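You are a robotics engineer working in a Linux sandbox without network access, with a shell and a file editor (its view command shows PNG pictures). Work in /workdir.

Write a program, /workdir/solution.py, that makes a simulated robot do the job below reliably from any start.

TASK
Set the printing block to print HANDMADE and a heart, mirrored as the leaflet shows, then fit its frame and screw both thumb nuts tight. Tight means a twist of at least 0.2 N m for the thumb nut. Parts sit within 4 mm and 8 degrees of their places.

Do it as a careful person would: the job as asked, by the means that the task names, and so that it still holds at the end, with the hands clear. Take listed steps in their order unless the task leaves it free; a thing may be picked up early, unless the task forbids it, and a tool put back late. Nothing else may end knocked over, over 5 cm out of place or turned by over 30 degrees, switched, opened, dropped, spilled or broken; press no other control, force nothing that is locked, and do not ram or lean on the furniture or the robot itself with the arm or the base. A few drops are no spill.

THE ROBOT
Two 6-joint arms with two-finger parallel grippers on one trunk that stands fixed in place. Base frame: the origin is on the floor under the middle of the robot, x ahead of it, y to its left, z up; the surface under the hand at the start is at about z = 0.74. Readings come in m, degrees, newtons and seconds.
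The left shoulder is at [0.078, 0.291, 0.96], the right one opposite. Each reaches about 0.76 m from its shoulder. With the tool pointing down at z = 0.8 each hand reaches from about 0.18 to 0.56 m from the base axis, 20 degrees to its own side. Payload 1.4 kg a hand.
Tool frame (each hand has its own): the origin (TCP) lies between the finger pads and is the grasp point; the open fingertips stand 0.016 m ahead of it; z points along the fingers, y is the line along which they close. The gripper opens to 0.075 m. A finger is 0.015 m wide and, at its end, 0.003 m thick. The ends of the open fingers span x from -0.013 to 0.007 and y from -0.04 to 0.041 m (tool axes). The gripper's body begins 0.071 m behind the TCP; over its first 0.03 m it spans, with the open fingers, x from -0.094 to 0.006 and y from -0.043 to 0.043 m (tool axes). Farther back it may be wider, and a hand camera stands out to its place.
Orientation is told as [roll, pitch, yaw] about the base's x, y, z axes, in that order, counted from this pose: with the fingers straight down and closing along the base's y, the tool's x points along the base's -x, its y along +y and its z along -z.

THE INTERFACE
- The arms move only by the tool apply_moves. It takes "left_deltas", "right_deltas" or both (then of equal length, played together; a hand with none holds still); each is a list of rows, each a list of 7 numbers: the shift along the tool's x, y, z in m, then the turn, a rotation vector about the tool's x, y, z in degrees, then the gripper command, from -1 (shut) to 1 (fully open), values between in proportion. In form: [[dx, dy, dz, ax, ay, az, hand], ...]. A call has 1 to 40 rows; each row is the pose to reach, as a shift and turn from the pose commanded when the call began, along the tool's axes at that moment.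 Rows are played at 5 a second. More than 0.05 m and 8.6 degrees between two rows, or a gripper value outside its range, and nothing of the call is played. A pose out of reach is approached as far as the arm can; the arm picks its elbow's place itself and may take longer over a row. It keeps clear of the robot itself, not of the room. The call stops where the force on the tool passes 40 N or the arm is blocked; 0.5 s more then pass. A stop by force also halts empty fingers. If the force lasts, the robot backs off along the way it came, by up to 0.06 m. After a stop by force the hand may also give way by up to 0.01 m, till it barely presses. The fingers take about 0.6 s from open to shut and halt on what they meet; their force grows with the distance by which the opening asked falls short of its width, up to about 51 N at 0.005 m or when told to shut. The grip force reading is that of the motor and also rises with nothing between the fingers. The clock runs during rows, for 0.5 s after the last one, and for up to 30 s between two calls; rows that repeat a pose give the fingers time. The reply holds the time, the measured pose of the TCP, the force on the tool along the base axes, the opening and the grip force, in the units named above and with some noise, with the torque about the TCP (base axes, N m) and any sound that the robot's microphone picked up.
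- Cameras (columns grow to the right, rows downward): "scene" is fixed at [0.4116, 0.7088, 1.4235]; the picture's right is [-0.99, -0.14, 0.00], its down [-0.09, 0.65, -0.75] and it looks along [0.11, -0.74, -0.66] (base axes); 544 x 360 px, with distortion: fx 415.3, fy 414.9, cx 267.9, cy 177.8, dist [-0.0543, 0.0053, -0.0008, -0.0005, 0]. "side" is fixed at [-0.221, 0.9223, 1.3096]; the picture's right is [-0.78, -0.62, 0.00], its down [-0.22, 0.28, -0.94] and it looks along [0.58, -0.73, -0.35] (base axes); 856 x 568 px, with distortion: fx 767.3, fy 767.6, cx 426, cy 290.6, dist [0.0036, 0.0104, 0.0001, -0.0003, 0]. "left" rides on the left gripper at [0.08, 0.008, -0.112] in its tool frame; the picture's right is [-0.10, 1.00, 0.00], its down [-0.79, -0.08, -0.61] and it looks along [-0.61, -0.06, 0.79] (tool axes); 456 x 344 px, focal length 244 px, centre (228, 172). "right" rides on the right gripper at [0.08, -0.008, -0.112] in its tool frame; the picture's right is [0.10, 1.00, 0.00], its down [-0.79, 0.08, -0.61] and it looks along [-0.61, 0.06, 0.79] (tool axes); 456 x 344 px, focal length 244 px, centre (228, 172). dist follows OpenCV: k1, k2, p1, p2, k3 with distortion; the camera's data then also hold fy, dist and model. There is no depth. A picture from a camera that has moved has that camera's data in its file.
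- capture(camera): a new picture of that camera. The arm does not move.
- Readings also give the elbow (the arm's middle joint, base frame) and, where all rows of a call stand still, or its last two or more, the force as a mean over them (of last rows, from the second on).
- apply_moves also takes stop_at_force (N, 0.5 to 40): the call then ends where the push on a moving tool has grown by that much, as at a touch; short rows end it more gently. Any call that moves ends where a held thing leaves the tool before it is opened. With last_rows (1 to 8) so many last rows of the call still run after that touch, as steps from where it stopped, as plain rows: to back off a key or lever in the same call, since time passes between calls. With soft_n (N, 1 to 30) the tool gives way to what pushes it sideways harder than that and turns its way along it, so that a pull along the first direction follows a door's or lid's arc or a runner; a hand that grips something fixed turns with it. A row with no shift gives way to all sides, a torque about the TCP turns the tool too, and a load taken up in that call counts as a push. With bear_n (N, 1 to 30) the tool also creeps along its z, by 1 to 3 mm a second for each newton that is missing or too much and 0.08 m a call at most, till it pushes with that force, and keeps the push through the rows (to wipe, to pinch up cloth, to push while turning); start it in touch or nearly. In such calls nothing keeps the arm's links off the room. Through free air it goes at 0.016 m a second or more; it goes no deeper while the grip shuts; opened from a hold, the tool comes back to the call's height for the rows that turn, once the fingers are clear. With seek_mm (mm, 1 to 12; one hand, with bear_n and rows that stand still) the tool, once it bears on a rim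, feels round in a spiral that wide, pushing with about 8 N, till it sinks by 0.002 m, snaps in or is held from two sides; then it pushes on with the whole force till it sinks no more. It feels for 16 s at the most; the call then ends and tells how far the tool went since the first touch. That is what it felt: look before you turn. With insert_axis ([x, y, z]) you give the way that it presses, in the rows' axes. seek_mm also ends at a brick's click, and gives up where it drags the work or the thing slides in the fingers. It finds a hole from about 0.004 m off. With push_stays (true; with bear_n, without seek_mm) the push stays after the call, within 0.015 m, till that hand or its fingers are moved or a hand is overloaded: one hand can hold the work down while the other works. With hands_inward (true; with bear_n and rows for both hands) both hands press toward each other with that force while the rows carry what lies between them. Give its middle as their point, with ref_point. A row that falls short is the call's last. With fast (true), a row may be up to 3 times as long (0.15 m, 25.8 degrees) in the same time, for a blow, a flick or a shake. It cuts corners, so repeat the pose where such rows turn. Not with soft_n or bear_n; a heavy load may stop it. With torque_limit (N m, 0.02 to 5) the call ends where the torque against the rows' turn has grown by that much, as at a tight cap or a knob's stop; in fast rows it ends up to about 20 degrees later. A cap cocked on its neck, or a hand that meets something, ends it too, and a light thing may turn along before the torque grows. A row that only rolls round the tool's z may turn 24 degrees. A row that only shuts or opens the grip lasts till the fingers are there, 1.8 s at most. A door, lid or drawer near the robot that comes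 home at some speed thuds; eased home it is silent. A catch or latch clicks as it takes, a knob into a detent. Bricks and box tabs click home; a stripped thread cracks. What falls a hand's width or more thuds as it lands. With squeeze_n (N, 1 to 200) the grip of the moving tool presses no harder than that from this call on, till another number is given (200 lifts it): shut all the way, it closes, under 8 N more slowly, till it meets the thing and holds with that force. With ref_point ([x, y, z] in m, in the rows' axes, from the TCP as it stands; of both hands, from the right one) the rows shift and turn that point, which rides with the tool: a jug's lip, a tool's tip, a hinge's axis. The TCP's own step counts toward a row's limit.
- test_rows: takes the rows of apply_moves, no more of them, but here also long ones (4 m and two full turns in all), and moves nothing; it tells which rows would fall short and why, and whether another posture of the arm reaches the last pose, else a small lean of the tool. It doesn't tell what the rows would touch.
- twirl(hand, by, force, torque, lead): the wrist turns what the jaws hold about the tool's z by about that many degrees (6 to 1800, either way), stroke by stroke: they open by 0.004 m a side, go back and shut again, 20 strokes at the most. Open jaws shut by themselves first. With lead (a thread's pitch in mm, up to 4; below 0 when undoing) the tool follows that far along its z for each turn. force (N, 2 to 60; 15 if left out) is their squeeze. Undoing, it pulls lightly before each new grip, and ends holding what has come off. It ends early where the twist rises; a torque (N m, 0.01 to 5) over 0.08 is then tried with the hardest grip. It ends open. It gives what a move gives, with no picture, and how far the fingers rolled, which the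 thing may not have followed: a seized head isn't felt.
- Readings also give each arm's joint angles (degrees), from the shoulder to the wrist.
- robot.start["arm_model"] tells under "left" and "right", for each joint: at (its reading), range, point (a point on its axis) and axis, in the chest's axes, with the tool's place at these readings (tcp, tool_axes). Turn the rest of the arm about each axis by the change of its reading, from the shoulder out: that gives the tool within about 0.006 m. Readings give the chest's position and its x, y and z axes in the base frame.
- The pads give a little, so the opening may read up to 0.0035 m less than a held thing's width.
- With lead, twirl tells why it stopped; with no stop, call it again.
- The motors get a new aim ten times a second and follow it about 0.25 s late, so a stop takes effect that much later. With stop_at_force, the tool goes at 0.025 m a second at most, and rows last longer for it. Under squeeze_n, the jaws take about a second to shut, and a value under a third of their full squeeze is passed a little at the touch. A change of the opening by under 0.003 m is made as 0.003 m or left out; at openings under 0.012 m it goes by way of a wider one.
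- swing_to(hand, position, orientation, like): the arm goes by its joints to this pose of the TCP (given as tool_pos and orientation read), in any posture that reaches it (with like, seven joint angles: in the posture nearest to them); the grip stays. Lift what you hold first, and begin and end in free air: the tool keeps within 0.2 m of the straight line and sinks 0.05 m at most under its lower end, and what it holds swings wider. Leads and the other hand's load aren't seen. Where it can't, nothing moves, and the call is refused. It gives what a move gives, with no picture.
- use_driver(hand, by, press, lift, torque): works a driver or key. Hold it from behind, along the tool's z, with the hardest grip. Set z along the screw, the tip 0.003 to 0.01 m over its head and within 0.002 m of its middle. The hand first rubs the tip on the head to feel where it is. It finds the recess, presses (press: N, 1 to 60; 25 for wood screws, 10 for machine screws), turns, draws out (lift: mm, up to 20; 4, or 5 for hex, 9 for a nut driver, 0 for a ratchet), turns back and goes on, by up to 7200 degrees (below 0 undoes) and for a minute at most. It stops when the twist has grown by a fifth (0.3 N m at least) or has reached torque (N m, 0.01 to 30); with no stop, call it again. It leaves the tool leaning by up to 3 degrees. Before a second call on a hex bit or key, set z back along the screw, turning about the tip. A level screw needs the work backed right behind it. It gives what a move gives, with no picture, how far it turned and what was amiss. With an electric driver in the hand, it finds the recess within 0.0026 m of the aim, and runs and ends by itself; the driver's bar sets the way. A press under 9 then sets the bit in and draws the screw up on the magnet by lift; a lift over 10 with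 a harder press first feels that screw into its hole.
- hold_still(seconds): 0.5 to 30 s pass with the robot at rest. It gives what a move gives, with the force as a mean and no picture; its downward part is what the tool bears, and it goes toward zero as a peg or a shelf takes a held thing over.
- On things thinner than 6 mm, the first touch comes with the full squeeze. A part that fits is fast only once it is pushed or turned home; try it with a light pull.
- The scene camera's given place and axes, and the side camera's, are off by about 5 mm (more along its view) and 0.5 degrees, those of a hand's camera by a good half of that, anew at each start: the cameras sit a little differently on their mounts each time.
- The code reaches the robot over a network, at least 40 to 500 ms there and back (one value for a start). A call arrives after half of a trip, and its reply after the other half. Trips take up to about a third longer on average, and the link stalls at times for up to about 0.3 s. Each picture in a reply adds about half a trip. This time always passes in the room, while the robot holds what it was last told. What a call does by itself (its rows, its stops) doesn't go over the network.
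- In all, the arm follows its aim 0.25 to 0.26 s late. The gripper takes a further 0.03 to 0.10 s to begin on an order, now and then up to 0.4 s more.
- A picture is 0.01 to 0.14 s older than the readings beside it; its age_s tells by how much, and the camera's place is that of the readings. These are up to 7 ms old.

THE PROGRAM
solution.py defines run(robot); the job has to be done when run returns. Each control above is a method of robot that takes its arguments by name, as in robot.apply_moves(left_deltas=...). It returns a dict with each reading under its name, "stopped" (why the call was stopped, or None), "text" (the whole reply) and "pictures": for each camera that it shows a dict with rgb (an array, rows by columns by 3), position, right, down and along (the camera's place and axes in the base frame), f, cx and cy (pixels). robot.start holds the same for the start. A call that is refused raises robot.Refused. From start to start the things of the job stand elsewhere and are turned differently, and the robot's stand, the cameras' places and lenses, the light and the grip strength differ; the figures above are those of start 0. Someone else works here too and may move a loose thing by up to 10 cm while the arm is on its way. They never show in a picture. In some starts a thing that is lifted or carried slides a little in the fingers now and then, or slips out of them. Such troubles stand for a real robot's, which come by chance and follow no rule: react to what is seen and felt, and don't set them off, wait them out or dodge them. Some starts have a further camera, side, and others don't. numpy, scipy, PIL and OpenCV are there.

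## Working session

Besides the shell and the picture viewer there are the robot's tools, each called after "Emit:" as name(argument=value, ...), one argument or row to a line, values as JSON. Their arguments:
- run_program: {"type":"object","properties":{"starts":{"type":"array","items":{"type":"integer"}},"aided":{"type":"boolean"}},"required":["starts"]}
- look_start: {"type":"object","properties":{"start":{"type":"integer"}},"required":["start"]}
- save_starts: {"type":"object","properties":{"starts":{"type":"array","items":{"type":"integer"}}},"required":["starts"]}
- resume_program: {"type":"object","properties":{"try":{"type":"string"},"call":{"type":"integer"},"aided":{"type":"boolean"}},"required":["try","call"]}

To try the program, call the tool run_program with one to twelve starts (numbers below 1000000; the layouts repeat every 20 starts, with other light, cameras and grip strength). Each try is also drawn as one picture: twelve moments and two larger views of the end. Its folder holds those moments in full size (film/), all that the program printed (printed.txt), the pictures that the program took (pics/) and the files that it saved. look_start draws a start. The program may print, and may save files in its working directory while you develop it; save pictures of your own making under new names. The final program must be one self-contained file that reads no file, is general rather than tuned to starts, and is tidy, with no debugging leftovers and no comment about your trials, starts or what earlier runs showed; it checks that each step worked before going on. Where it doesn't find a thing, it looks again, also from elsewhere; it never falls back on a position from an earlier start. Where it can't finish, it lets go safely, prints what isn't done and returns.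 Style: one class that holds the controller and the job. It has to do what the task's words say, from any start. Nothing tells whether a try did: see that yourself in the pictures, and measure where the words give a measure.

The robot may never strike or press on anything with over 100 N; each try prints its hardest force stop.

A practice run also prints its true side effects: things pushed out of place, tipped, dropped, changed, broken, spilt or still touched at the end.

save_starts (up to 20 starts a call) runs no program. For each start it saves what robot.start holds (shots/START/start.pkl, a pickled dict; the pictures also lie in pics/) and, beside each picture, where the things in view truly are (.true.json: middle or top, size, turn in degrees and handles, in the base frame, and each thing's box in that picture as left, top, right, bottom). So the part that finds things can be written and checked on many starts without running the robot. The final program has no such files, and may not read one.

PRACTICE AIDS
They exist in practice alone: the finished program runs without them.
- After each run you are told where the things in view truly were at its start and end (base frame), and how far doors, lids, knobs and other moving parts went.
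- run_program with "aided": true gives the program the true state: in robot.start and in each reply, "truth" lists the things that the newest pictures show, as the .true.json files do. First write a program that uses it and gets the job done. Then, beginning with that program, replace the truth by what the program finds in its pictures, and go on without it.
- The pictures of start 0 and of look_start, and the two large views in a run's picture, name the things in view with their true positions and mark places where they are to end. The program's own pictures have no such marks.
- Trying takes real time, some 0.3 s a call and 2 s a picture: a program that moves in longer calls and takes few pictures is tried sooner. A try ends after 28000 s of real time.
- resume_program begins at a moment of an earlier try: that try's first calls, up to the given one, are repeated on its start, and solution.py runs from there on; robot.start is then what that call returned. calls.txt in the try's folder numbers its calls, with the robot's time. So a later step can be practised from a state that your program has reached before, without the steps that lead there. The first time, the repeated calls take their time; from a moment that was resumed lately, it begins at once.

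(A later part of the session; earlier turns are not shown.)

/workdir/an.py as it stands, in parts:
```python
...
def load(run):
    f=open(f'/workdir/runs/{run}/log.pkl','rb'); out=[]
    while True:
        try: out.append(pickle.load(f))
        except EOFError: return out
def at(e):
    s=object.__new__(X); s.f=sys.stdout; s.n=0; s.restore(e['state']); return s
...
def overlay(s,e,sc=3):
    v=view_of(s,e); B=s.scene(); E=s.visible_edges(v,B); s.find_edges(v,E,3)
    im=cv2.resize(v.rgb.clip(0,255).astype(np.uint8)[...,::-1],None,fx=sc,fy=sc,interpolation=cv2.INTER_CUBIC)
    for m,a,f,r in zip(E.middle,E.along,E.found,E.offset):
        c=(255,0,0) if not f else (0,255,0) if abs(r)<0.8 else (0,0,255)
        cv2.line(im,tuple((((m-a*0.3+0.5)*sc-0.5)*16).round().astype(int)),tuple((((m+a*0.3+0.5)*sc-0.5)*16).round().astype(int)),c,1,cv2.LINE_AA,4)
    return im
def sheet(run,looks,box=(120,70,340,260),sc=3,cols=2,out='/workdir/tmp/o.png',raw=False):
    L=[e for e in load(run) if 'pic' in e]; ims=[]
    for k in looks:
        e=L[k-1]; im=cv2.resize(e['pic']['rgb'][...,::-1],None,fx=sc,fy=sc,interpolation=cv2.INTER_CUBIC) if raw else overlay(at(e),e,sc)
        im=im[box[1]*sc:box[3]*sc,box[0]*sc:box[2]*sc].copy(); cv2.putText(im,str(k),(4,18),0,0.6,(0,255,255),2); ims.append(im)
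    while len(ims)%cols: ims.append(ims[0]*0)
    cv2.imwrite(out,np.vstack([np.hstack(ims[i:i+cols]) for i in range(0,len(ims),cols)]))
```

```bash
cd /workdir && cat src/p4_arms.py src/p6_plan.py src/p7_hand.py
```

```text
class Arms:
    # ------------------------------------------------------------------ the arms and their errors

    @staticmethod
    def world_pose(axes, position):
        pose = shift(*(np.asarray(position) - [0, 0, BOARD_HEIGHT]))
        pose[:3, :3] = Rotation.from_matrix(axes).as_matrix()
        return pose

    def camera_pose(self, picture):
        return self.world_pose(np.c_[picture["right"], picture["down"], picture["along"]], picture["position"])

    def tool_pose(self, reply, name):
        axes = Rotation.from_euler("xyz", reply[name + "_orientation"], degrees=True).as_matrix()
        return self.world_pose(axes @ DOWN[:3, :3], reply[name + "_tool_pos"])

    def make_arm(self, name):
        """The arm as a chain of six joints, whose angles are counted from the stretched, upright pose."""
        start = self.robot.start
        model = start["arm_model"][name]
        used = np.any(model["axis"], axis=1)
        chest = np.asarray(start["chest position"])
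        points, axes = np.array(model["point"])[used] + chest - [0, 0, BOARD_HEIGHT], np.array(model["axis"])[used]
        tool = self.world_pose(np.array(model["tool_axes"]).T, np.array(model["tcp"]) + chest)
        wrist = points[5] + axes[5] * ((points[4] - points[5]) @ axes[5])
        radial = np.cross(axes[1], [0, 0, 1])
        radial *= np.sign(radial @ (wrist - points[0]))
        across = np.cross([0, 0, 1], radial)
        signs = np.sign(np.sum(axes * [[0, 0, 1], across, across, across, radial, -tool[:3, 2]], axis=1))
        axes = axes * signs[:, None]
        flat = (points - points[0]) @ (1j * radial + [0, 0, 1])
        drop = ((wrist - points[0]) @ (1j * radial + [0, 0, 1]) - flat[3]) / np.exp(1j * np.arctan2(-axes[4, 2], axes[4] @ radial))
        arm = Record(name=name, side=1 if name == "left" else -1, held=None, calibration=0.4, parked=False)
        arm.links = np.array([points[0], [flat[1].imag, 0, flat[1].real], [0, 0, abs(flat[2] - flat[1])],
                              [0, 0, abs(flat[3] - flat[2])], [drop.imag, 0, drop.real], [0, 0, 0]])
        arm.flange = DOWN @ shift(*-apply(inverse(tool), wrist))
        ranges = (np.array(model["range"])[used] - np.array(model["at"])[used, None]) * DEG * signs[:, None]
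        arm.limits = np.sort(ranges, axis=1) + self.solve(arm, tool)[:, None]
        arm.limits[2, 0] = max(arm.limits[2, 0], LEAST_BEND)
        read = self.tool_pose(start, name)
        arm.mount = inverse(read) @ self.camera_pose(start["pictures"][name])
        arm.errors, arm.error_covariance = np.zeros(len(ERROR_SPREADS)), np.diag(ERROR_SPREADS ** 2)
        arm.joints = arm.aim = arm.command = arm.seen_at = self.solve(arm, read)
        arm.drag, arm.opening, arm.grip = np.zeros(6), start[name + "_opening"], FULL_OPENING
        arm.park = hand_pose((280, 400 * arm.side, 160), 0, 0)
        arm.hand = self.make_body("hand", read, shape=hand_shape(round(arm.opening / MM)))
        return arm

    @staticmethod
    def forward(arm, joints):
        """The tool's pose for these joint angles, and each joint's axis and place."""
        pose, axes, points = np.broadcast_to(np.eye(4), joints.shape[:-1] + (4, 4)), [], []
        for link, axis, angle in zip(arm.links, (2, 1, 1, 1, 0, 2), np.moveaxis(joints, -1, 0)):
            step, a, b = np.array(np.broadcast_to(shift(*link), pose.shape)), (axis + 1) % 3, (axis + 2) % 3
            step[..., a, a] = step[..., b, b] = np.cos(angle)
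            step[..., a, b], step[..., b, a] = -np.sin(angle), np.sin(angle)
            pose = pose @ step
            axes.append(pose[..., :3, axis])
            points.append(pose[..., :3, 3])
        return pose @ arm.flange, np.stack(axes, -2), np.stack(points, -2)

    @staticmethod
    def solve(arm, poses):
        """The joint angles for these tool poses; the elbow's bend comes out negative beyond the arm's reach."""
        poses = poses @ inverse(arm.flange)
        wrist, up, ahead = poses[..., :3, 3] - arm.links[0], poses[..., :3, 2], poses[..., :3, 0]
        azimuth = np.arctan2(wrist[..., 1], wrist[..., 0])
        cos, sin = np.cos(azimuth), np.sin(azimuth)
        pitch = np.arctan2(up[..., 0] * cos + up[..., 1] * sin, up[..., 2])
        tilt = np.arcsin(np.clip(up[..., 0] * sin - up[..., 1] * cos, -1, 1))
        hinge = np.stack([cos * np.cos(pitch), sin * np.cos(pitch), -np.sin(pitch)], -1)
        roll = np.arctan2(np.sum(np.cross(hinge, ahead) * up, -1), np.sum(hinge * ahead, -1))
        flat = arm.links @ [1j, 0, 1]
        span = wrist[..., 2] + 1j * np.hypot(wrist[..., 0], wrist[..., 1]) - flat[1] - flat[4] * np.exp(1j * pitch)
        upper, fore = flat[2].real, flat[3].real
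        cosine = (np.abs(span) ** 2 - upper ** 2 - fore ** 2) / (2 * upper * fore)
        bend = np.arccos(np.clip(cosine, -1, 1)) - np.maximum(cosine - 1, 0)
        shoulder = np.angle(span / (upper + fore * np.exp(1j * bend)))
        return np.stack([azimuth, shoulder, bend, pitch - shoulder - bend, tilt, roll], -1)

    @staticmethod
    def room(arm, joints):
        """How far these joint angles stay from the nearest limit."""
        return np.minimum(joints - arm.limits[:, 0], arm.limits[:, 1] - joints).min(-1)

    def joint_errors(self, arm, joints):
        """By how much the joints truly differ from their readings, and the weight's torque that bends them."""
        pose, axes, points = self.forward(arm, joints)
        levers = (pose @ HAND_WEIGHT_AT)[..., None, :3] - points
        torques = np.sum(axes * np.cross(levers, [0, 0, -10.0]), -1)
        return arm.errors[OFFSETS] + arm.errors[FLEX] * torques, torques

    def end_errors(self, arm, joints):
        """The error at the arm's base, and at its tool; what was last seen of the latter fades with the distance."""
        nearness = np.exp(-np.linalg.norm((joints - arm.seen_at) / FADING, axis=-1).min())
        return moved(np.eye(4), arm.errors[BASE]), moved(np.eye(4), arm.errors[MOUNT] + nearness * arm.errors[PLAY]), nearness

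    def true_pose(self, arm, joints):
        base, tool, _ = self.end_errors(arm, joints)
        return base @ self.forward(arm, joints + self.joint_errors(arm, joints)[0])[0] @ tool

    def joints_for(self, arm, poses):
        """The joint readings at which the tool truly has these poses."""
        joints = arm.aim
        for _ in range(2):
            base, tool, _ = self.end_errors(arm, joints)
            joints = self.solve(arm, inverse(base) @ poses @ inverse(tool))
            joints = joints - self.joint_errors(arm, joints)[0]
        return joints

    def predict_hand(self, arm):
        """Sets the hand's pose and covariance from the readings. Returns how the pose shifts with the errors."""
        keep = np.ones(len(arm.errors))
        keep[PLAY] = self.end_errors(arm, arm.joints)[2]
        arm.errors, arm.seen_at = arm.errors * keep, arm.joints
        keep[PLAY] *= 0.8
        arm.error_covariance = arm.error_covariance * np.outer(keep, keep) + np.diag((1 - keep ** 2 + 1e-4) * ERROR_SPREADS ** 2)
        pose = arm.hand.pose = self.true_pose(arm, arm.joints)
        offsets, torques = self.joint_errors(arm, arm.joints)
        _, axes, points = self.forward(arm, arm.joints + offsets)
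        by_joint = np.c_[np.cross(axes, pose[:3, 3] - points), axes].T
        by_base, by_tool = np.eye(6), block_diag(pose[:3, :3], pose[:3, :3])
        by_base[:3, 3:] = np.cross(np.eye(3), pose[:3, 3]).T
        slopes = np.c_[by_joint, by_joint * torques, by_base, by_tool, by_tool]
        arm.hand.covariance = slopes @ arm.error_covariance @ slopes.T
        return slopes

    @staticmethod
    def learn_errors(arm, slopes, step, before, after):
        """Updates the arm's errors from the step by which a picture moved the hand's pose."""
        gain = arm.error_covariance @ slopes.T @ np.linalg.inv(before)
        arm.errors = arm.errors + gain @ step
        arm.error_covariance = arm.error_covariance - gain @ (before - after) @ gain.T

    # ------------------------------------------------------------------ moving

    def take_readings(self, reply):
        self.reply = reply
        for arm in self.arms:
            arm.joints = self.solve(arm, self.tool_pose(reply, arm.name)) - BACKLASH * arm.drag
            arm.opening = reply[arm.name + "_opening"]
            arm.hand.pose, arm.hand.shape = self.true_pose(arm, arm.joints), hand_shape(max(0, round(arm.opening / MM)))

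    def send(self, arm, steps, **options):
        """One call of rows. Raises Trouble if it is cut short or the held part is gone."""
        rows = [[*map(float, step[:3]), *map(float, step[3:] / DEG), float(2 * arm.grip / FULL_OPENING - 1)] for step in steps]
        self.take_readings(self.robot.apply_moves(**{arm.name + "_deltas": rows}, **options))
        fell_short = "out of reach" in self.reply["text"]
        if self.reply["stopped"] or fell_short:
            arm.command = arm.aim = arm.joints
        if arm.held and arm.opening < arm.held.width - 5 * MM:
            self.lose(self.detach(arm))
            raise Trouble(f"the {arm.name} hand lost its part")
        if self.reply["stopped"] and not {"torque_limit", "stop_at_force"} & set(options):
            raise Trouble(f"the {arm.name} arm stopped: {self.reply['stopped']}")
        if fell_short:
            raise Trouble(f"the {arm.name} arm fell short of a pose")

    def play(self, arm, path, free=True, **options):
        """Plays a list of joint angles, leading each joint by its friction and backlash.
        In free air, the miss at the end corrects later moves."""
        path = list(path) + [path[-1]]
        for first in range(0, len(path), 40):
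            origin, commands = self.forward(arm, arm.command)[0], []
            for joints in path[first:first + 40]:
                arm.drag = np.clip(arm.drag + (joints - arm.aim) / (0.05 * DEG), -1, 1)
                arm.aim, arm.command = joints, joints + (FRICTION + BACKLASH) * arm.drag
                commands.append(arm.command)
            self.send(arm, [step_to(np.eye(4), inverse(origin) @ pose) for pose in self.forward(arm, np.array(commands))[0]], **options)
            if self.reply["stopped"]:
                break
        if free:
            arm.command = arm.command + 0.5 * np.clip(arm.joints - arm.aim, -DEG, DEG)

    def glide(self, arm, *goals, pace=20 * MM, free=True, **options):
        """Moves straight through these true poses."""
        path, start = [], self.true_pose(arm, arm.aim)
        for goal in goals:
            step = step_to(start, goal)
            count = int(1.5 * max(np.linalg.norm(step[:3]) / pace, np.linalg.norm(step[3:]) / (250 * DEG * pace))) + 1
            path += [self.joints_for(arm, moved(start, share * step)) for share in eased(count)]
            start = goal
        if self.room(arm, np.array(path)).min() < min(DEG, self.room(arm, arm.aim) - 0.5 * DEG):
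            raise Trouble("a pose is out of reach")
        self.play(arm, path, free, **options)

    def settle(self, arm, goal, tolerance=1.3 * MM):
        """Comes down to a pose in free air, and again while the readings say that it was missed."""
        for _ in range(3):
            above = [raised(goal, 4 * MM)] if self.true_pose(arm, arm.aim)[2, 3] < goal[2, 3] + 4 * MM else []
            self.glide(arm, *above, goal, pace=12 * MM)
            if np.linalg.norm(step_to(arm.hand.pose, goal)[:3]) < tolerance:
                return

    def rise(self, arm, height):
        """Lifts the hand straight up, or by the shoulder where that is out of reach."""
        goal = raised(self.true_pose(arm, arm.aim), height)
        if self.room(arm, self.joints_for(arm, goal)) > 2 * DEG:
            return self.glide(arm, goal, pace=12 * MM)
        return self.play(arm, [arm.aim - [0, share * height / 0.5, 0, 0, 0, 0] for share in eased(int(height / (8 * MM)) + 2)])

    def set_opening(self, arm, opening, squeeze=200):
        arm.grip = min(opening, FULL_OPENING)
        self.send(arm, np.zeros((2, 6)), squeeze_n=squeeze)

class Plan:
    # ------------------------------------------------------------------ planning

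    def gaps(self, poses, points, ignored=None, floor=True):
        """How near these points come, in each of these poses, to the floor and to the things that lie about."""
        world = points @ poses[:, :3, :3].swapaxes(1, 2) + poses[:, None, :3, 3]
        gaps = (world[..., 2] - self.floor_at(world)).min(1) if floor else np.ones(len(poses))
        rows = np.nonzero(world[..., 2] < 0.09)[0]
        world = world[world[..., 2] < 0.09]
        for body in self.scene():
            if body is not ignored and body is not self.board and all(link.kind != "hand" for link in self.chain(body)):
                local = apply(inverse(self.place_of(body)), world)
                near = np.linalg.norm(local - body.shape.middle, axis=1) < body.shape.radius + 0.03
                for part in body.shape.parts if near.any() else ():
                    np.minimum.at(gaps, rows[near], (local[near] @ part.planes[:, :3].T + part.planes[:, 3]).max(1))
        return gaps

    def hand_gaps(self, poses, other):
        """How near a hand in each of these poses comes to the other hand."""
        points = skin(hand_shape(75))[::3]
        local = np.array([apply(inverse(other.hand.pose) @ pose, points) for pose in poses])
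        return np.min([(local @ part.planes[:, :3].T + part.planes[:, 3]).max(2).min(1) for part in other.hand.shape.parts[:3]], axis=0)

    def route(self, arm, goal, height):
        """Joint angles from here to there, with the shoulder holding the tool at this height or more on the way."""
        path = np.vstack([[arm.aim] * 5, np.linspace(arm.aim, goal, 30), [goal] * 5])
        first, last = self.true_pose(arm, path)[[0, -1], 2, 3]
        wanted = np.interp(np.arange(40), [0, 5, 34, 39], [first, max(first, height), max(last, height), last])
        for _ in range(3):
            tool = self.true_pose(arm, path)[:, :3, 3]
            path[:, 1] += (tool[:, 2] - wanted) / np.linalg.norm(tool[:, :2] - arm.links[0, :2], axis=1)
        return path

    def travel(self, arm, pose):
        """Goes to a pose in free air, over whatever is in the way, once the other arm is parked."""
        for other in self.arms:
            if other is not arm:
                self.park(other)
        self.cross(arm, pose)

    def cross(self, arm, pose):
        goal = self.joints_for(arm, pose)
        if self.room(arm, goal) < DEG:
            raise Trouble("a pose is out of reach")
        points, clear = arm.hand.shape.corners, TRAVEL_HEIGHT + 15 * MM * (arm.held is self.frame)
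        if arm.held:
            points = np.vstack([points, apply(arm.held.pose, arm.held.shape.corners)])
        for height in np.arange(80, 200, 8) * MM:
            path = self.route(arm, goal, height)
            poses = self.true_pose(arm, path)
            if (points @ poses[5:35, 2, :3].T + poses[5:35, 2, 3]).min() > clear:
                break
        steps = np.array([step_to(*pair) for pair in zip(poses, poses[1:])])
        lengths = np.max([np.linalg.norm(steps[:, :3], axis=1) / (28 * MM), np.linalg.norm(steps[:, 3:], axis=1) / (6 * DEG),
                          np.abs(np.diff(path[:, :5], axis=0)).max(1) / (5 * DEG)], axis=0)
        rows = np.r_[0, np.cumsum(lengths + 1e-6)]
        times = eased(int(1.5 * rows[-1]) + 1) * rows[-1]
        arm.parked = False
        self.play(arm, np.column_stack([np.interp(times, rows, angles) for angles in path.T]))

    def park(self, arm):
        if not arm.parked:
            self.cross(arm, arm.park)
            arm.parked = True

    def strain(self, arm, poses, lift=0.04):
        """What it costs this arm to work at these tool poses and above them; infinite out of reach."""
        room = np.minimum(*(self.room(arm, self.joints_for(arm, raised(poses, height))) for height in (0, lift)))
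        return np.where(room > 4 * DEG, 1.5 * np.exp(-room / (8 * DEG)), np.inf)

    def spots(self, body):
        """Free places on the board where a part can be set down and gripped anew."""
        places = [self.board.pose @ shift(x * MM, y * MM) for x, y in product((-128, -100, 21), range(-160, 161, 20))]
        yaws = (0, 180) if body.kind == "frame" else (0, 90, 180, 270)
        poses = np.array([place @ turn(0, 0, yaw * DEG) for place in places for yaw in yaws])
        if body.kind == "frame":
            poses = np.vstack([poses, [raised(cradle.pose, CRADLE_TOP) for cradle in self.of_kind("cradle")]])
        return list(poses[self.gaps(poses, skin(body.shape), body, False) > np.where(poses[:, 2, 3] > 0, -MM, 12 * MM)])

    def nearest_spot(self, arm):
        """The free place at which this arm can most easily set down what it holds."""
        spots = np.array(self.spots(arm.held))
        tools = spots @ inverse(arm.held.pose)
        costs = self.strain(arm, tools) + [np.linalg.norm(step_to(arm.hand.pose, tool) * [3, 3, 3, 1, 1, 1]) for tool in tools]
        costs += 3 * (self.gaps(tools, skin(hand_shape(round(arm.opening / MM) + 14)), arm.held) < 0) + 2 * (spots[:, 2, 3] < MM)
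        return spots[np.argmin(costs)]

    def plan(self, body, goals, headroom, last_arm, direct):
        """The first move of the cheapest way to bring a part to one of these poses:
        the arm, the grip, and the spot at which to set it down, or None if that move ends at the goal."""
        grips = GRIPS[body.kind]
        holds = np.array([grip.pose for grip in grips])
        for spots in ([], self.spots(body)):
            states = np.array([self.place_of(body)] + spots + [raised(goal, headroom) for goal in goals])
            final = np.arange(len(states)) > len(spots)
            tools = states[:, None] @ holds
            approaches = states[final, None] @ APPROACHES.get(body.kind, np.eye(4)) @ holds
            slant = np.arccos(np.clip(-tools[..., 2, :3] @ WEDGE, -1, 1))
            costs = np.where(slant < 70 * DEG, 0.5 * slant ** 2 + [grip.cost / 2 for grip in grips], np.inf)[:, None]
            costs = costs + np.where(final[:, None, None], np.array([grip.fitting for grip in grips]).T, 0)
            for number, arm in enumerate(self.arms):
                costs[final, number] += self.strain(arm, approaches, 0.028) / 2 if last_arm in (arm, None) else np.inf
                usable = np.isfinite(costs[:, number])
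                costs[:, number][usable] += self.strain(arm, tools[usable])
            costs += np.linalg.norm(states[:, :3, 3] - states[0, :3, 3], axis=1)[:, None, None] * ~final[:, None, None]
            costs[0] += [0.2 * body.tried.count(grip) + (0 if direct or np.isinf(grip.fitting).all() else np.inf) for grip in grips]
            costs, checked = costs.reshape(len(states), -1), set()
            while moves := self.cheapest_moves(costs, final, 3 if spots else 1):
                fresh = {(state, action) for start, action, end in moves for state in (start, end)} - checked
                if not fresh:
                    _, action, end = moves[0]
                    return self.arms[action // len(grips)], grips[action % len(grips)], None if final[end] else states[end]
                for state, action in fresh:
                    grip = grips[action % len(grips)]
                    points = np.vstack([skin(hand_shape(round((grip.width + 2 * room) / MM))) for room in (0, FINGER_ROOM)])
                    gap = self.gaps(tools[state, action % len(grips)][None], points, body)[0]
                    costs[state, action] += np.inf if gap < 0.3 * MM else 0.4 * np.exp(-gap / (2 * MM))
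                checked |= fresh
        self.lose(body)
        raise Trouble(f"the {body.kind} can't be gripped where it seems to lie")

    @staticmethod
    def cheapest_moves(costs, final, most):
        """The cheapest chain of moves from state 0 to a final one, given what each action costs in each state."""
        values = [np.where(final, 0.0, np.inf)]
        for _ in range(most):
            values.append(np.where(final, 0.0, (1.5 + costs + (costs + values[-1][:, None]).min(0)).min(1)))
        moves, state = [], 0
        while np.isfinite(values.pop()[state]) and not final[state]:
            onward = costs + values[-1][:, None]
            action = np.argmin(costs[state] + onward.min(0))
            moves.append((state, action, np.argmin(onward[:, action])))
            state = moves[-1][2]
        return moves

class Handling:
    # ------------------------------------------------------------------ taking and setting down

    def reparent(self, body, parent, covariance):
        body.pose, body.parent, body.covariance = inverse(self.place_of(parent)) @ self.place_of(body), parent, covariance

    def detach(self, arm):
        body, arm.held = arm.held, None
        self.reparent(body, None, spread(2, 2, 2, 3, 3, 3))
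        return body

    def release(self, arm, rest, parent=None):
        """Opens the fingers round a part that then lies in this pose on its parent, and draws the hand up."""
        body = self.detach(arm)
        body.pose, body.parent = rest, parent
        body.covariance = 50 * self.unrest(body)
        self.set_opening(arm, body.width + 2 * FINGER_ROOM)
        self.rise(arm, HOVER)

    def sight(self, arm, *bodies, search=False):
        """Looks, and makes sure that the picture shows these things where the map has them; if not, they count as lost."""
        for _ in range(2):
            view = self.look(arm, search)
            missing = [body for body in bodies if not view.fitted or body.lost or body.shown < 4
                       or body.agreement < (0.25 if body is self.holder else 0.3 if body is arm.held else 0.4)]
            if not missing:
                return
        for body in missing:
            if not any(body is other.held for other in self.arms):
                self.lose(body)
        raise Trouble(f"the {missing[0].kind} is not seen where it should be")

    def close_on(self, arm, body, width, squeeze):
        """Shuts the fingers on a thing; it counts as lost if they don't stop at its width."""
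        self.set_opening(arm, 0, squeeze)
        if not -4.5 * MM < arm.opening - width < 2 * MM:
            self.lose(body)
            raise Trouble(f"the fingers did not close on the {body.kind}")

    def pick(self, arm, body, grip):
        arm.grip, planned = min(grip.width + 2 * FINGER_ROOM, FULL_OPENING), self.place_of(body)
        body.tried.append(grip)
        self.travel(arm, raised(planned @ grip.pose, HOVER))
        self.sight(arm, body, search=True)
        change = step_to(planned, self.place_of(body))
        if np.linalg.norm(change[:3]) > 10 * MM or np.linalg.norm(change[3:]) > 15 * DEG:
            raise Trouble(f"the {body.kind} lies otherwise than planned")
        goal = self.place_of(body) @ grip.pose
        self.settle(arm, goal, 2.5 * MM if body.kind == "frame" else 1.3 * MM)
        if body.kind == "frame":
            self.glide(arm, raised(goal, -3 * MM), free=False)
        before = arm.hand.pose
        self.close_on(arm, body, grip.width, SQUEEZE[body.kind])
        arm.held, body.width = body, arm.opening
        held = inverse(moved(before, 0.7 * step_to(before, arm.hand.pose))) @ self.place_of(body)
        body.pose, body.parent = shift(0, -apply(held, body.shape.middle)[1]) @ held, arm.hand
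        body.shape, body.covariance = SHAPES[body.kind], spread(1, 0.7, 1, 1, 1.5, 1)
        self.rise(arm, HOVER)
        if body.kind == "frame":
            self.look(arm)

    def put_down(self, arm, spot):
        body = arm.held
        self.travel(arm, raised(spot, HOVER) @ inverse(body.pose))
        self.look(arm, search=True)
        if spot[2, 3] < MM and self.gaps(spot[None], skin(body.shape), body, False)[0] < 3 * MM:
            raise Trouble("something is in the way")
        tool = spot @ inverse(body.pose)
        self.glide(arm, raised(tool, max(0, -apply(tool, arm.hand.shape.corners)[:, 2].min()) - 0.7 * MM), pace=8 * MM, free=False)
        self.release(arm, spot)
        self.look(arm)

    def fetch(self, body, goals, headroom=0.0, last_arm=None, direct=True):
        """Takes up a part. Returns the arm if it can carry it to a goal; else sets it down for a better grip."""
        arm, grip, spot = self.plan(body, goals, headroom, last_arm, direct)
        self.pick(arm, body, grip)
        if spot is None:
            return arm
        return self.put_down(arm, spot)
```

```bash
cd /workdir && cat src/p8_job.py
```

```text
class Job:
    # ------------------------------------------------------------------ searching

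    def survey(self):
        """Looks over the whole board, each half with the hand on that side."""
        for arm in self.arms:
            for x, y, distance in (-80, 120, 0.13), (-30, 215, 0.11), (45, 215, 0.09):
                self.inspect(apply(self.board.pose, (x * MM, y * MM * arm.side, 0)), distance, (0,), [arm])

    def viewpoint(self, arm, points, distance, headings, busy=None):
        """The cost and the pose of this arm's best view of one of these points from this far, clear of a busy hand."""
        poses = np.array([shift(*point) @ hand_pose((0, 0, 0), heading, lean, 0, (10, 0, distance / MM))
                          for point, heading, lean in product(points, headings, (20, 10, 0, -10, -20, -35))])
        costs = self.strain(arm, poses, 0.01) + 2 * poses[:, 2, :3] @ (-0.33, 0, 0.94) + 0.1 * poses[:, 0, 0] + 0.3 * arm.parked
        if busy:
            gaps = self.hand_gaps(poses, busy)
            costs += np.where(gaps > 25 * MM, np.exp(-gaps / (30 * MM)), np.inf)
        return costs.min(), poses[np.argmin(costs)]

    def inspect(self, point, distance, headings=range(-90, 91, 30), arms=None):
        """Looks at a point from about this far above it, with the empty hand and posture that suit best. Returns the view, if any."""
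        views = [(*self.viewpoint(arm, [point], distance, headings), arm) for arm in arms or self.arms if not arm.held]
        cost, pose, arm = min(views, key=lambda entry: entry[0], default=(np.inf, None, None))
        if np.isinf(cost):
            return None
        arm.grip = FULL_OPENING
        self.travel(arm, pose)
        return self.look(arm, search=True)

    def search_nearby(self):
        """Looks where the lost things were last, and closely at the blocks whose letters are unread."""
        for body in list(self.bodies):
            if body.lost or body.kind == "block" and not body.sureness:
                self.inspect(self.place_of(body)[:3, 3] * [1, 1, 0] + [0, 0, 30 * MM], 0.11 if body.lost else 0.06)

    def search_from_afar(self):
        """Checks the map with the fixed camera while both arms are parked, and looks closely at what it lacks."""
        for arm in self.arms:
            self.park(arm)
        view = self.make_view(self.capture("scene"), self.scene_camera, np.eye(4))
        self.register_anew(view)
        for kind in ("holder", "frame"):
            self.add_strays(view, kind)
        for pixel in [pixel for kind in ("block", "nut") for pixel in self.stray_blobs(view, self.scene(), kind)[:3]]:
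            self.inspect(self.ground_point(view, pixel, 20 * MM), 0.11)

    def seek(self, find, name):
        """Searches in one way after another until find() gives something."""
        for search in self.search_nearby, self.search_from_afar, self.survey, self.search_nearby:
            if not find():
                search()
        if not find():
            raise Trouble(f"the {name} is not found")
        return find()

    def approach(self, arm, goal, body):
        """Travels to the pose goal() near the holder and looks at this thing there; again if the goal has moved meanwhile."""
        for _ in range(3):
            aimed = goal()
            self.travel(arm, aimed)
            self.sight(arm, body, self.holder)
            if np.linalg.norm(step_to(aimed, goal())[:3]) < 8 * MM:
                return
        raise Trouble("the holder does not stay in its place")

    def other(self, arm):
        return self.arms[arm is self.arms[0]]

    # ------------------------------------------------------------------ the type

    def block_in(self, number):
        """The right block, if it stands in the slot at about this place."""
        return next((block for block in self.of_kind("block") if block.parent is self.holder and block.letter == TYPE[number]
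                     and abs(block.pose[1, 3] - PLACES[number][1, 3]) < 8 * MM), None)

    def block_in_way(self, number):
        """The last of the blocks that are in or over the slot from this place on."""
        places = {block: apply(inverse(self.holder.pose) @ self.place_of(block), block.shape.middle) / MM for block in self.of_kind("block")}
        set_before = [self.block_in(before) for before in range(number)]
        return max((block for block, (x, y, _) in places.items() if abs(x) < 32 and PLACES[number][1, 3] / MM - 8 < y < 128
                    and block not in set_before), key=lambda block: places[block][1], default=None)

    def loose_block(self, letter):
        """A block with this letter, or else one that has fallen over, so that its letter can't be read."""
        blocks = [block for block in self.of_kind("block") if block.parent is None
                  and (block.letter == letter if block.sureness else tilt_of(block.pose) > 25 * DEG)]
        return max(blocks, key=lambda block: (block.sureness > 0, block.pose[1, 3]), default=None)

    def set_block(self, number):
        """Brings the next block to its place; one that is in the way or has fallen over is first stood on the board."""
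        in_way = self.block_in_way(number)
        block = in_way or self.seek(lambda: self.loose_block(TYPE[number]), f"{TYPE[number]} block")
        self.row_checked = False
        arm = self.fetch(block, [self.holder.pose @ PLACES[number]], direct=block.sureness > 0 and not in_way)
        if arm:
            self.insert(arm, number)

    def insert(self, arm, number):
        """Pushes the row up from its open end, dips one edge of the foot into the slot,
        slides it to the wall, and lowers the block along that wall."""
        block, along = arm.held, {0: 1.5, len(TYPE) - 1: -1.6}.get(number, -0.4)
        before = self.block_in(number - 1) if number else None
        beside = 9 + max(0.0, (before.pose - PLACES[number - 1])[1, 3] / MM) if before else 0.0

        def tool(x, y, z, pitch=0.0):
            """The tool's pose with the block this far from the slot's mouth (mm), its near edge dipped by pitch (degrees)."""
            mouth = raised(PLACES[number], HOLDER_TOP - SLOT_FLOOR)
            return self.holder.pose @ mouth @ shift(x * MM, (y + along) * MM, z * MM) @ turn(0, -pitch * DEG, 0) @ inverse(block.pose)

        self.approach(arm, lambda: tool(2, beside, 38, 10), block)
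        for _ in range(4):
            if number and finger_margin(inverse(block.pose)) < 0.7 * MM:
                raise Trouble("the fingers would catch the next block")
            self.settle(arm, tool(2.5, beside, 10, 15), 2.5 * MM)
            self.sight(arm, block, self.holder)
            self.glide(arm, tool(3, 0, 6, 15), tool(3, 0, -0.3, 15), tool(-4, 0, -1.2, 15), tool(-4, 0, -3.2, 9), tool(-3, 0, -8, 4),
                       pace=4 * MM, free=False)
            if step_to(tool(0, 0, -8, 4), arm.hand.pose)[2] < 3.5 * MM:
                break
            self.glide(arm, tool(0, 1, 10, 4), pace=6 * MM, free=False)
            self.sight(arm, block, self.holder)
        else:
            raise Trouble("the block did not enter the slot")
        self.glide(arm, tool(0, 0, -12.7), pace=4 * MM, free=False)
        self.release(arm, shift(0, (inverse(self.holder.pose) @ self.place_of(block))[1, 3], SLOT_FLOOR), self.holder)
        block.shape, block.covariance = SHAPES["type"], None
        self.close_up_row(block)
        view = self.look(arm)
        if any(other.shown and not other.agreement for other in self.of_kind("block") if other.parent is self.holder):
            self.check_row()
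        elif view.fitted:
            self.close_up_row(block)

    def close_up_row(self, pusher):
        """Moves the blocks of the map's row as far as this one must have pushed them."""
        row = sorted((block for block in self.of_kind("block") if block.parent is self.holder), key=lambda block: block.pose[1, 3])
        middle = row.index(pusher)
        for side, blocks in (-1, row[middle::-1]), (1, row[middle:]):
            for inner, outer in zip(blocks, blocks[1:]):
                outer.pose = shift(0, side * max(side * outer.pose[1, 3], side * inner.pose[1, 3] + BLOCK_WIDTH), SLOT_FLOOR)

    def read_row(self):
        """Reads the row from the robot's side, where a block's height and its place along the slot show apart.
        Returns the last view and the blocks that none of the views showed at their places."""
        view, doubtful = None, {block: number for number in range(len(TYPE)) if (block := self.block_in(number))}
        for distance, heading in (0.07, 0), (0.05, 20), (0.09, -20):
            seen = self.inspect(apply(self.holder.pose, (0, 0, PAD_TOP)), distance, (heading,))
            if seen and seen.fitted:
                view = seen
                doubtful = {block: number for block, number in doubtful.items()
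                            if not block.agreement or abs(block.pose[1, 3] - PLACES[number][1, 3]) > 3.6 * MM}
                if not doubtful:
                    break
        if not view:
            raise Trouble("there is no view of the row")
        return view, list(doubtful)

    def check_row(self):
        """Blocks that don't stand right count as loose again, and so will be set anew."""
        view, wrong = self.read_row()
        for block in wrong:
            self.reparent(block, None, None)
            block.shape, block.sureness = SHAPES["block"], 0.0
            self.refit(view, block, spread(2, 3, 5, 4, 4, 2))
            if self.coverage(view, self.scene(), block)[0] < 0:
                self.lose(block)
        if wrong:
            raise Trouble("a block does not stand right")
        self.row_checked = True

    # ------------------------------------------------------------------ the frame

    def fit_frame(self):
        frame = self.seek(lambda: None if self.frame.lost else self.frame, "frame")
        frame.pose = frame.pose @ turn(0, 0, np.pi * (frame.pose[0, 0] < 0))
        holes = apply(inverse(self.holder.pose) @ frame.pose, STUDS) - STUDS
        if np.abs(holes[:, :2]).max() < 2 * MM and holes[:, 2].max() < FRAME_TOP:
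            frame.pose, frame.parent = shift(0, 0, HOLDER_TOP), self.holder
        elif arm := self.fetch(frame, [raised(self.holder.pose, HOLDER_TOP)], 14 * MM):
            self.lower_frame(arm)
            self.release(arm, shift(0, 0, HOLDER_TOP), self.holder)

    def press_frame(self):
        """Presses both ends of the frame down; if they are not felt at their seats, the frame counts as loose again."""
        for _ in range(2):
            heights = [self.press_end(arm) for arm in self.arms]
            if np.abs(heights).max() < 3 * MM:
                self.frame.pose, self.frame.covariance = shift(0, 0, HOLDER_TOP), spread(0.4, 0.4, 0, 0, 0, 0.2)
                self.frame_pressed = True
                return
        self.reparent(self.frame, None, None)
        self.refit(self.look(self.arms[-1]), self.frame, spread(3, 3, 8, 3, 3, 1))
        raise Trouble("the frame does not lie flat on the holder")

    def press_end(self, arm):
        """Presses this arm's end of the frame with the shut fingers. Returns how far above its seat that end lies."""
        poses = np.array([hand_pose((0, 90 * arm.side, FRAME_TOP / MM), heading, -20, 0, FINGERTIP) for heading in range(-60, 61, 30)])
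        pose = poses[np.argmin(self.strain(arm, self.holder.pose @ poses))]
        arm.grip = 0
        self.approach(arm, lambda: self.holder.pose @ raised(pose, 25 * MM), self.holder)
        self.glide(arm, self.holder.pose @ raised(pose, -8 * MM), pace=6 * MM, free=False, stop_at_force=22)
        height = step_to(self.holder.pose @ pose, arm.hand.pose)[2] + GIVE_PER_NEWTON * self.reply[arm.name + "_contact_force"][2]
        self.rise(arm, HOVER)
        return height

    def lower_frame(self, arm):
        """Lets the frame down over the type and then onto the studs, with the other hand's camera watching.
        Where it is caught, it is lifted a little and aimed anew."""
        frame, level = self.frame, PAD_TOP
        row = shift(-0.3 * MM, np.mean([block.pose[1, 3] for block in self.of_kind("block") if block.parent is self.holder]))

        def seat(height):
            return raised(self.holder.pose @ row if level == PAD_TOP else self.holder.pose, height)

        def holes():
            """How far the frame's two holes are from their seats."""
            return apply(inverse(seat(0)) @ self.place_of(frame), STUDS) - STUDS

        self.travel(arm, seat(level + 18 * MM) @ inverse(frame.pose))
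        helper = self.watch_end(arm)
        self.watch(helper, arm)
        for attempt in range(30):
            self.settle(arm, seat(level + 2.5 * MM) @ inverse(frame.pose))
            self.watch(helper, arm)
            if np.linalg.norm(holes()[:, :2], axis=1).max() > (1.3 + 0.5 * (attempt % 3)) * MM:
                continue
            self.glide(arm, seat(level - 7 * MM) @ inverse(frame.pose), pace=3 * MM, free=False)
            self.watch(helper, arm)
            if holes()[:, 2].max() < STUD_TOP - 1.8 * MM:
                return
            level = STUD_TOP if holes()[:, 2].max() < STUD_TOP + 2.5 * MM else PAD_TOP
        raise Trouble("the frame did not go onto the studs")

    def watch_end(self, arm):
        """Brings the other hand's camera to its end of the holder, and returns that arm."""
        helper = self.other(arm)
        points = apply(self.holder.pose, [(0, helper.side * y * MM, 40 * MM) for y in (115, 135, 155)])
        cost, pose = self.viewpoint(helper, points, 0.06, (-15, 0, 15), busy=arm)
        if np.isinf(cost):
            raise Trouble("the other hand has no view of the holder")
        helper.grip = FULL_OPENING
        self.cross(helper, pose)
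        return helper

    def watch(self, helper, arm):
        """Measures how the frame lies in the hand, and with the other hand's camera where it is over the holder."""
        self.frame.covariance = spread(1.5, 1.5, 1, 1, 1, 0.4)
        self.look(arm)
        self.frame.covariance = spread(1.5, 1.5, 0.7, 0.3, 0.3, 0.3)
        self.sight(helper, self.frame, self.holder)

    # ------------------------------------------------------------------ the thumb nuts

    def stud(self, arm, height=0.0):
        """The place at this height on the stud at this arm's end of the holder."""
        return self.holder.pose @ shift(0, arm.side * STUDS[0, 1], height)

    def nut_on(self, arm):
        return next((nut for nut in self.of_kind("nut") if nut.parent is self.holder and nut.pose[1, 3] * arm.side > 0), None)

    def loose_nut(self, arm):
        return max((nut for nut in self.of_kind("nut") if nut.parent is None), key=lambda nut: nut.pose[1, 3] * arm.side, default=None)

    def start_nut(self, arm):
        """Sets a nut on this arm's stud, aiming anew until the stud's tip has entered it."""
        if self.of_kind("nut", lost=True):
            self.search_nearby()
        nut = self.seek(lambda: self.nut_on(arm) or self.loose_nut(arm), "thumb nut")
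        turns = np.array([turn(0, 0, yaw * DEG) for yaw in range(0, 360, 30)])
        if nut.parent or not self.fetch(nut, list(self.stud(arm, STUD_TOP) @ turns), 10 * MM, arm):
            return
        heading = turns[np.argmin(self.strain(arm, self.stud(arm, STUD_TOP) @ turns @ inverse(nut.pose)))]

        def tool(height):
            return self.stud(arm, STUD_TOP + height * MM) @ heading @ inverse(nut.pose)

        self.approach(arm, lambda: tool(14), nut)
        for _ in range(6):
            self.settle(arm, tool(3))
            self.glide(arm, tool(-5), pace=3 * MM, free=False)
            self.sight(arm, nut, self.holder)
            seen, wanted = apply(inverse(arm.hand.pose @ arm.mount), [self.place_of(nut)[:3, 3], self.stud(arm, THREAD_TOP)[:3, 3]])
            if np.linalg.norm(seen * wanted[2] / seen[2] - wanted) < 1.3 * MM and abs(seen[2] - wanted[2]) < 4.5 * MM:
                self.release(arm, shift(0, arm.side * STUDS[0, 1], THREAD_TOP), self.holder)
                self.sight(arm, nut)
                return
            if nut.agreement < 0.45:
                raise Trouble("the nut has tilted in the fingers")
        raise Trouble("the nut did not go onto its stud")

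    def widest_stroke(self, arm):
        """The tool's first and last pose, seen from the stud, in the longest clockwise stroke that the arm has room for."""
        poses = np.array([[hand_pose((0, 0, 50.5), heading, lean) for heading in range(180, -180, -10)] for lean in (0, -10, -20)])
        strains = self.strain(arm, self.stud(arm) @ poses, 20 * MM)
        for count in range(18, 5, -1):
            costs = np.array([np.convolve(row, np.ones(count), "valid") for row in strains])
            if np.isfinite(costs.min()):
                lean, first = np.unravel_index(np.argmin(costs), costs.shape)
                return poses[lean, first], poses[lean, first + count - 1]
        raise Trouble("the arm has no room to turn the nut")

    def hold_holder(self, arm):
        """Grips the holder at this arm's end and presses it down, so that it can't turn."""
        pose = hand_pose((0, 99 * arm.side, 10), -90 * arm.side, -25, 0, FINGERTIP)
        arm.grip = FULL_OPENING
        self.cross(arm, self.holder.pose @ raised(pose, HOVER))
        self.sight(arm, self.holder)
        self.settle(arm, self.holder.pose @ pose)
        self.close_on(arm, self.holder, 60 * MM, 45)
        self.glide(arm, self.holder.pose @ raised(pose, -6 * MM), free=False)

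    def tighten(self, arm):
        """Turns the nut down stroke by stroke with a light grip, and at its seat twists it with the hardest one.
        Between two strokes the hand turns back above the nut and is aimed anew."""
        nut, (first, last), snug, height = self.nut_on(arm), self.widest_stroke(arm), False, np.inf
        arm.grip = NUT_WIDTH + 2 * FINGER_ROOM
        for pose in last, first:
            self.approach(arm, lambda pose=pose: self.stud(arm, 20 * MM) @ pose, self.holder)
        self.hold_holder(self.other(arm))
        for _ in range(40):
            self.sight(arm, self.holder)
            snug, height = snug or nut.pose[2, 3] > height - 0.15 * MM, nut.pose[2, 3]
            self.settle(arm, self.stud(arm) @ first, 2.5 * MM)
            if snug and height < FRAME_TOP + 1.5 * MM:
                self.twists[arm.name] = self.twist(arm, nut, first)
            else:
                self.stroke(arm, nut, last)
            snug = bool(self.reply["stopped"]) or self.twists[arm.name] > 0.12
            self.set_opening(arm, NUT_WIDTH + 2 * FINGER_ROOM)
            self.rise(arm, 20 * MM)
            if self.twists[arm.name] > SURELY_TIGHT:
                return
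            self.glide(arm, self.stud(arm, 20 * MM) @ first, pace=65 * MM, fast=True)
        raise Trouble("the nut does not get tight")

    def stroke(self, arm, nut, end):
        """Turns the nut with a light grip until the tool has this pose or the nut is snug."""
        start = arm.hand.pose
        self.close_on(arm, nut, NUT_WIDTH, 22)
        self.glide(arm, self.stud(arm) @ end, pace=65 * MM, free=False, fast=True, torque_limit=0.15)
        sunk = THREAD_PITCH * abs(step_to(start, arm.hand.pose)[5]) / (2 * np.pi)
        nut.pose = raised(nut.pose, -np.clip(nut.pose[2, 3] - FRAME_TOP, 0, sunk))

    def twist(self, arm, nut, start):
        """Turns the nut on in small steps until it is well tight. Returns the largest twist beyond the wrist's own friction."""
        def torque_at(angle):
            self.glide(arm, self.stud(arm) @ turn(0, 0, -angle * DEG) @ start, pace=12 * MM, free=False)
            return self.reply[arm.name + "_ft_torque"][2]

        friction, largest = np.mean([torque_at(3), torque_at(6)]), 0.0
        self.close_on(arm, nut, NUT_WIDTH, 200)
        for angle in range(10, 47, 4):
            largest = max(largest, torque_at(angle) - friction)
            if largest > WELL_TIGHT:
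                break
        return largest

    # ------------------------------------------------------------------ the whole job

    def check_result(self):
        if self.read_row()[1]:
            raise Trouble("the type does not read right")
        self.result_checked = True

    def open_steps(self):
        """The steps that remain, in their order: what each is called, and what does it."""
        framed = self.frame.parent is self.holder
        steps = [("find the holder", not self.holder.lost, partial(self.seek, lambda: not self.holder.lost, "holder"))]
        steps += [(f"set the {letter} in place {number + 1}", framed or self.block_in(number), partial(self.set_block, number))
                  for number, letter in enumerate(TYPE)]
        steps += [("check the row", self.row_checked, self.check_row), ("fit the frame", framed, self.fit_frame),
                  ("press the frame down", self.frame_pressed, self.press_frame)]
        steps += [(f"set the {arm.name} nut on its stud", self.nut_on(arm) or self.twists[arm.name] > SURELY_TIGHT, partial(self.start_nut, arm))
                  for arm in self.arms]
        steps += [(f"screw the {arm.name} nut tight", self.twists[arm.name] > SURELY_TIGHT, partial(self.tighten, arm)) for arm in self.arms]
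        steps += [("check the finished block", self.result_checked, self.check_result)]
        return [(name, action) for name, done, action in steps if not done]

    def free_hands(self):
        """Gets each hand empty and up, wherever the last step has left it."""
        for arm in self.arms:
            if arm.held:
                self.rise(arm, HOVER)
            elif arm.hand.pose[2, 3] < TRAVEL_HEIGHT:
                if arm.grip < arm.opening - 3 * MM or arm.opening < 15 * MM:
                    self.set_opening(arm, max(arm.opening + 2 * FINGER_ROOM, 30 * MM))
                self.rise(arm, HOVER)
        for arm in self.arms:
            if arm.held:
                self.seek(lambda: not self.holder.lost, "holder")
                self.put_down(arm, self.nearest_spot(arm))

    def attempt(self, name, *actions):
        """Does these actions in turn. Returns whether all went well."""
        try:
            for action in actions:
                action()
        except (Trouble, self.robot.Refused, ValueError, IndexError, cv2.error) as trouble:
            self.report(name, trouble)
            return False
        return True

    def report(self, name, trouble):
        print(f"An attempt to {name} failed: {trouble}.")

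    def work(self):
        """Does step after step. Where one keeps failing, the map is checked; in the end it is given up."""
        attempts = Counter()
        while (steps := self.open_steps()) and attempts[steps[0][0]] < 14:
            name, action = steps[0]
            attempts[name] += 1
            checks = (self.search_from_afar, self.survey) if attempts[name] in (6, 10) else (action,)
            self.attempt(name, self.free_hands, *checks)

    def run(self):
        if self.attempt("find the kit", self.find_kit):
            self.attempt("look over the board", self.survey)
            self.work()
            self.attempt("clear the hands", self.free_hands)
            for arm in self.arms:
                self.attempt("park an arm", partial(self.park, arm))
            undone = [name for name, _ in self.open_steps()]
        else:
            undone = ["the whole job"]
        print(f"Not done: {'; '.join(undone)}." if undone else
              "The printing block is set. Twist on the nuts: {left:.2f} and {right:.2f} N m.".format(**self.twists))

    def __init__(self, robot):
        self.robot, self.bodies = robot, []
        self.row_checked = self.frame_pressed = self.result_checked = False
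        self.twists = {"left": 0.0, "right": 0.0}
        self.arms = [self.make_arm(name) for name in ("left", "right")]


def run(robot):
    PrintingBlockSetter(robot).run()
```

```bash
cd /workdir && cat > t30.py <<'E'
exec(open('an.py').read())
L=[e for e in load('035_start119') if 'pic' in e]
ims=[]
for e in L:
    if e['n'] in (30,35,41,68):
        im=overlay(at(e),e,2); cv2.putText(im,str(e['n']),(4,18),0,0.6,(0,255,255),2); ims.append(im)
cv2.imwrite('tmp/o.png',np.vstack([np.hstack(ims[i:i+2]) for i in range(0,4,2)]))
E
OMP_NUM_THREADS=1 python3 t30.py; cat xd.py
```

```text
# ---- dev wrapper: logs
import pickle, time, traceback, sys
T0=time.time()
SC=np.array([1e3,1e3,1e3,1/DEG,1/DEG,1/DEG])
class X(PrintingBlockSetter):
    def __init__(s,robot):
        s.f=open('trace.txt','w'); s.lf=open('log.pkl','wb'); s.n=0; s.npic=0; s.truth=None; super().__init__(robot)
    def snap(s):
        R=s.bodies+[a.hand for a in s.arms]+[s.scene_camera]+s.arms
        return [{k:(('ref',R.index(v)) if isinstance(v,Record) else v) for k,v in vars(r).items() if k not in('shape','tried')} for r in R]
    def restore(s,state):
        R=[Record() for _ in state]
        for r,d in zip(R,state):
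            vars(r).update({k:R[v[1]] if isinstance(v,tuple) and v[:1]==('ref',) else v for k,v in d.items()})
            if 'kind' in d: r.shape=SHAPES.get(r.kind); r.tried=[]
        s.bodies,s.scene_camera,s.arms=R[:-5],R[-3],R[-2:]; s.board,s.holder,s.frame=s.bodies[:3]
        for b in s.of_kind('block'):
            if b.parent is s.holder: b.shape=SHAPES['type']; b.covariance=None; b.pose=shift(0,b.pose[1,3],SLOT_FLOOR)
        for a in s.arms: a.hand.shape=hand_shape(max(0,round(a.opening/MM)))
    def say(s,*a): print(s.n,*a,file=s.f,flush=True)
    def take_readings(s,r):
        s.n+=1; super().take_readings(r)
    def send(s,arm,steps,**o):
        try: super().send(arm,steps,**o)
        finally: s.say('  move',arm.name[0],len(steps),'t%.0f'%s.reply['clock'],'miss',(step_to(s.true_pose(arm,arm.aim),arm.hand.pose)*SC).round(1),'open %.1f'%(arm.opening*1e3),'F',np.round(s.reply[arm.name+'_contact_force']),'Tz',s.reply[arm.name+'_ft_torque'][2],s.reply['stopped'] or '',[l for l in s.reply['text'].split('\n') if 'sound' in l or 'heard' in l] or '')
    def capture(s,name):
        r=s.robot.capture(camera=name); s.n+=1; s.npic+=1; s.pic=r['pictures'][name]; s.truth=r.get('truth'); return s.pic
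    def look(s,arm,search=False):
        t=time.process_time(); p=s.true_pose(arm,arm.joints); h=arm.held and arm.held.pose; v=super().look(arm,search)
        s.say('look',s.npic,arm.name[0],v.fitted,len(v.edges.good),v.edges.good.mean().round(2),'inn',(step_to(p,arm.hand.pose)*SC).round(1),'%.1fs'%(time.process_time()-t),
              ('held',arm.held.shown,round(arm.held.agreement,2),(step_to(h,arm.held.pose)*SC).round(1)) if arm.held else '',[(b.kind,b.letter,int(b.shown),round(float(b.agreement),2),b.lost) for b in s.bodies if b.lost or b.shown>3 and b.agreement<.6] or '')
        pickle.dump(dict(n=s.n,arm=arm.name,pic=s.pic,truth=s.truth,state=s.snap(),fitted=v.fitted),s.lf); s.lf.flush()
        return v
    def sight(s,arm,body,*more,search=False):
        try: super().sight(arm,body,*more,search=search)
        finally:
            if body.kind=='nut': s.say('NUT',s.rel(body),body.shown,round(body.agreement,2),s.tru(body),'holder',(step_to(np.eye(4),s.holder.pose)*SC).round(1)[[0,1,5]])
    def rel(s,b): return (step_to(np.eye(4),inverse(s.holder.pose)@s.place_of(b))*SC).round(1)
    def watch(s,helper,arm):
        body=arm.held; p=s.rel(body)
        try: super().watch(helper,arm)
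        finally: s.say('WATCH',p,'->',s.rel(body),body.shown,round(body.agreement,2),s.tru(body))
    def tru(s,b):
        T=s.truth or []; h=[t for t in T if 'holder' in t['name']]; c=[t for t in T if b.kind in t['name']]
        if not h or not c: return ''
        t=min(c,key=lambda t:np.linalg.norm(np.array(t['centre'][:2])-s.place_of(b)[:2,3]))
        return 'true',s.holder.pose[:3,:3].T@(np.array(t['centre'])-np.r_[h[0]['centre'][:2],BOARD_HEIGHT])*1e3,t['tilt'],t['yaw']
    def plan(s,body,goals,*a,**k):
        t=time.process_time(); r=super().plan(body,goals,*a,**k); T=s.place_of(body)@r[1].pose
        s.say('PLAN',body.kind,body.letter,r[0].name,'psi %.0f slant %.0f tilt %.0f cost %.2f'%(yaw_of(T@DOWN)/DEG,tilt_of(T@DOWN)/DEG,np.arcsin(T[2,1])/DEG,r[1].cost),None if r[2] is None else (step_to(np.eye(4),inverse(s.holder.pose)@r[2])*SC).round(),'%.1fs'%(time.process_time()-t)); return r
    def attempt(s,name,*a):
        if s.bodies: pickle.dump(dict(n=s.n,state=s.snap(),step=True),s.lf)
        s.say('STEP',name,'t%.0f'%getattr(s,'reply',{'clock':0})['clock'],'wall %.0f'%(time.time()-T0)); return super().attempt(name,*a)
    def press_end(s,arm):
        r=super().press_end(arm); s.say('PRESS',arm.name,round(r*1e3,1),s.tru(s.frame)); return r
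    def twist(s,*a):
        r=super().twist(*a); s.say('TWIST',r); return r
    def report(s,step,t):
        s.say('TROUBLE',t); super().report(step,t)
        if not isinstance(t,Trouble): traceback.print_exc(file=sys.stdout)
    def read_row(s):
        r=super().read_row(); s.say('ROW',[(b.letter,round(b.pose[1,3]*1e3,1),round(b.agreement,2)) for b in sorted(s.of_kind('block'),key=lambda b:b.pose[1,3]) if b.parent is s.holder]); return r
def run(robot):
    np.set_printoptions(precision=2,suppress=True,linewidth=250,legacy='1.25')
    s=X(robot)
    try: s.run()
    finally:
        print('calls',s.n,'pics',s.npic,'cpu %.0f'%time.process_time())
        s.say('END',[(b.kind[0],b.letter,*(step_to(np.eye(4),inverse(s.holder.pose)@s.place_of(b))*SC).round(1)) for b in s.bodies])
```

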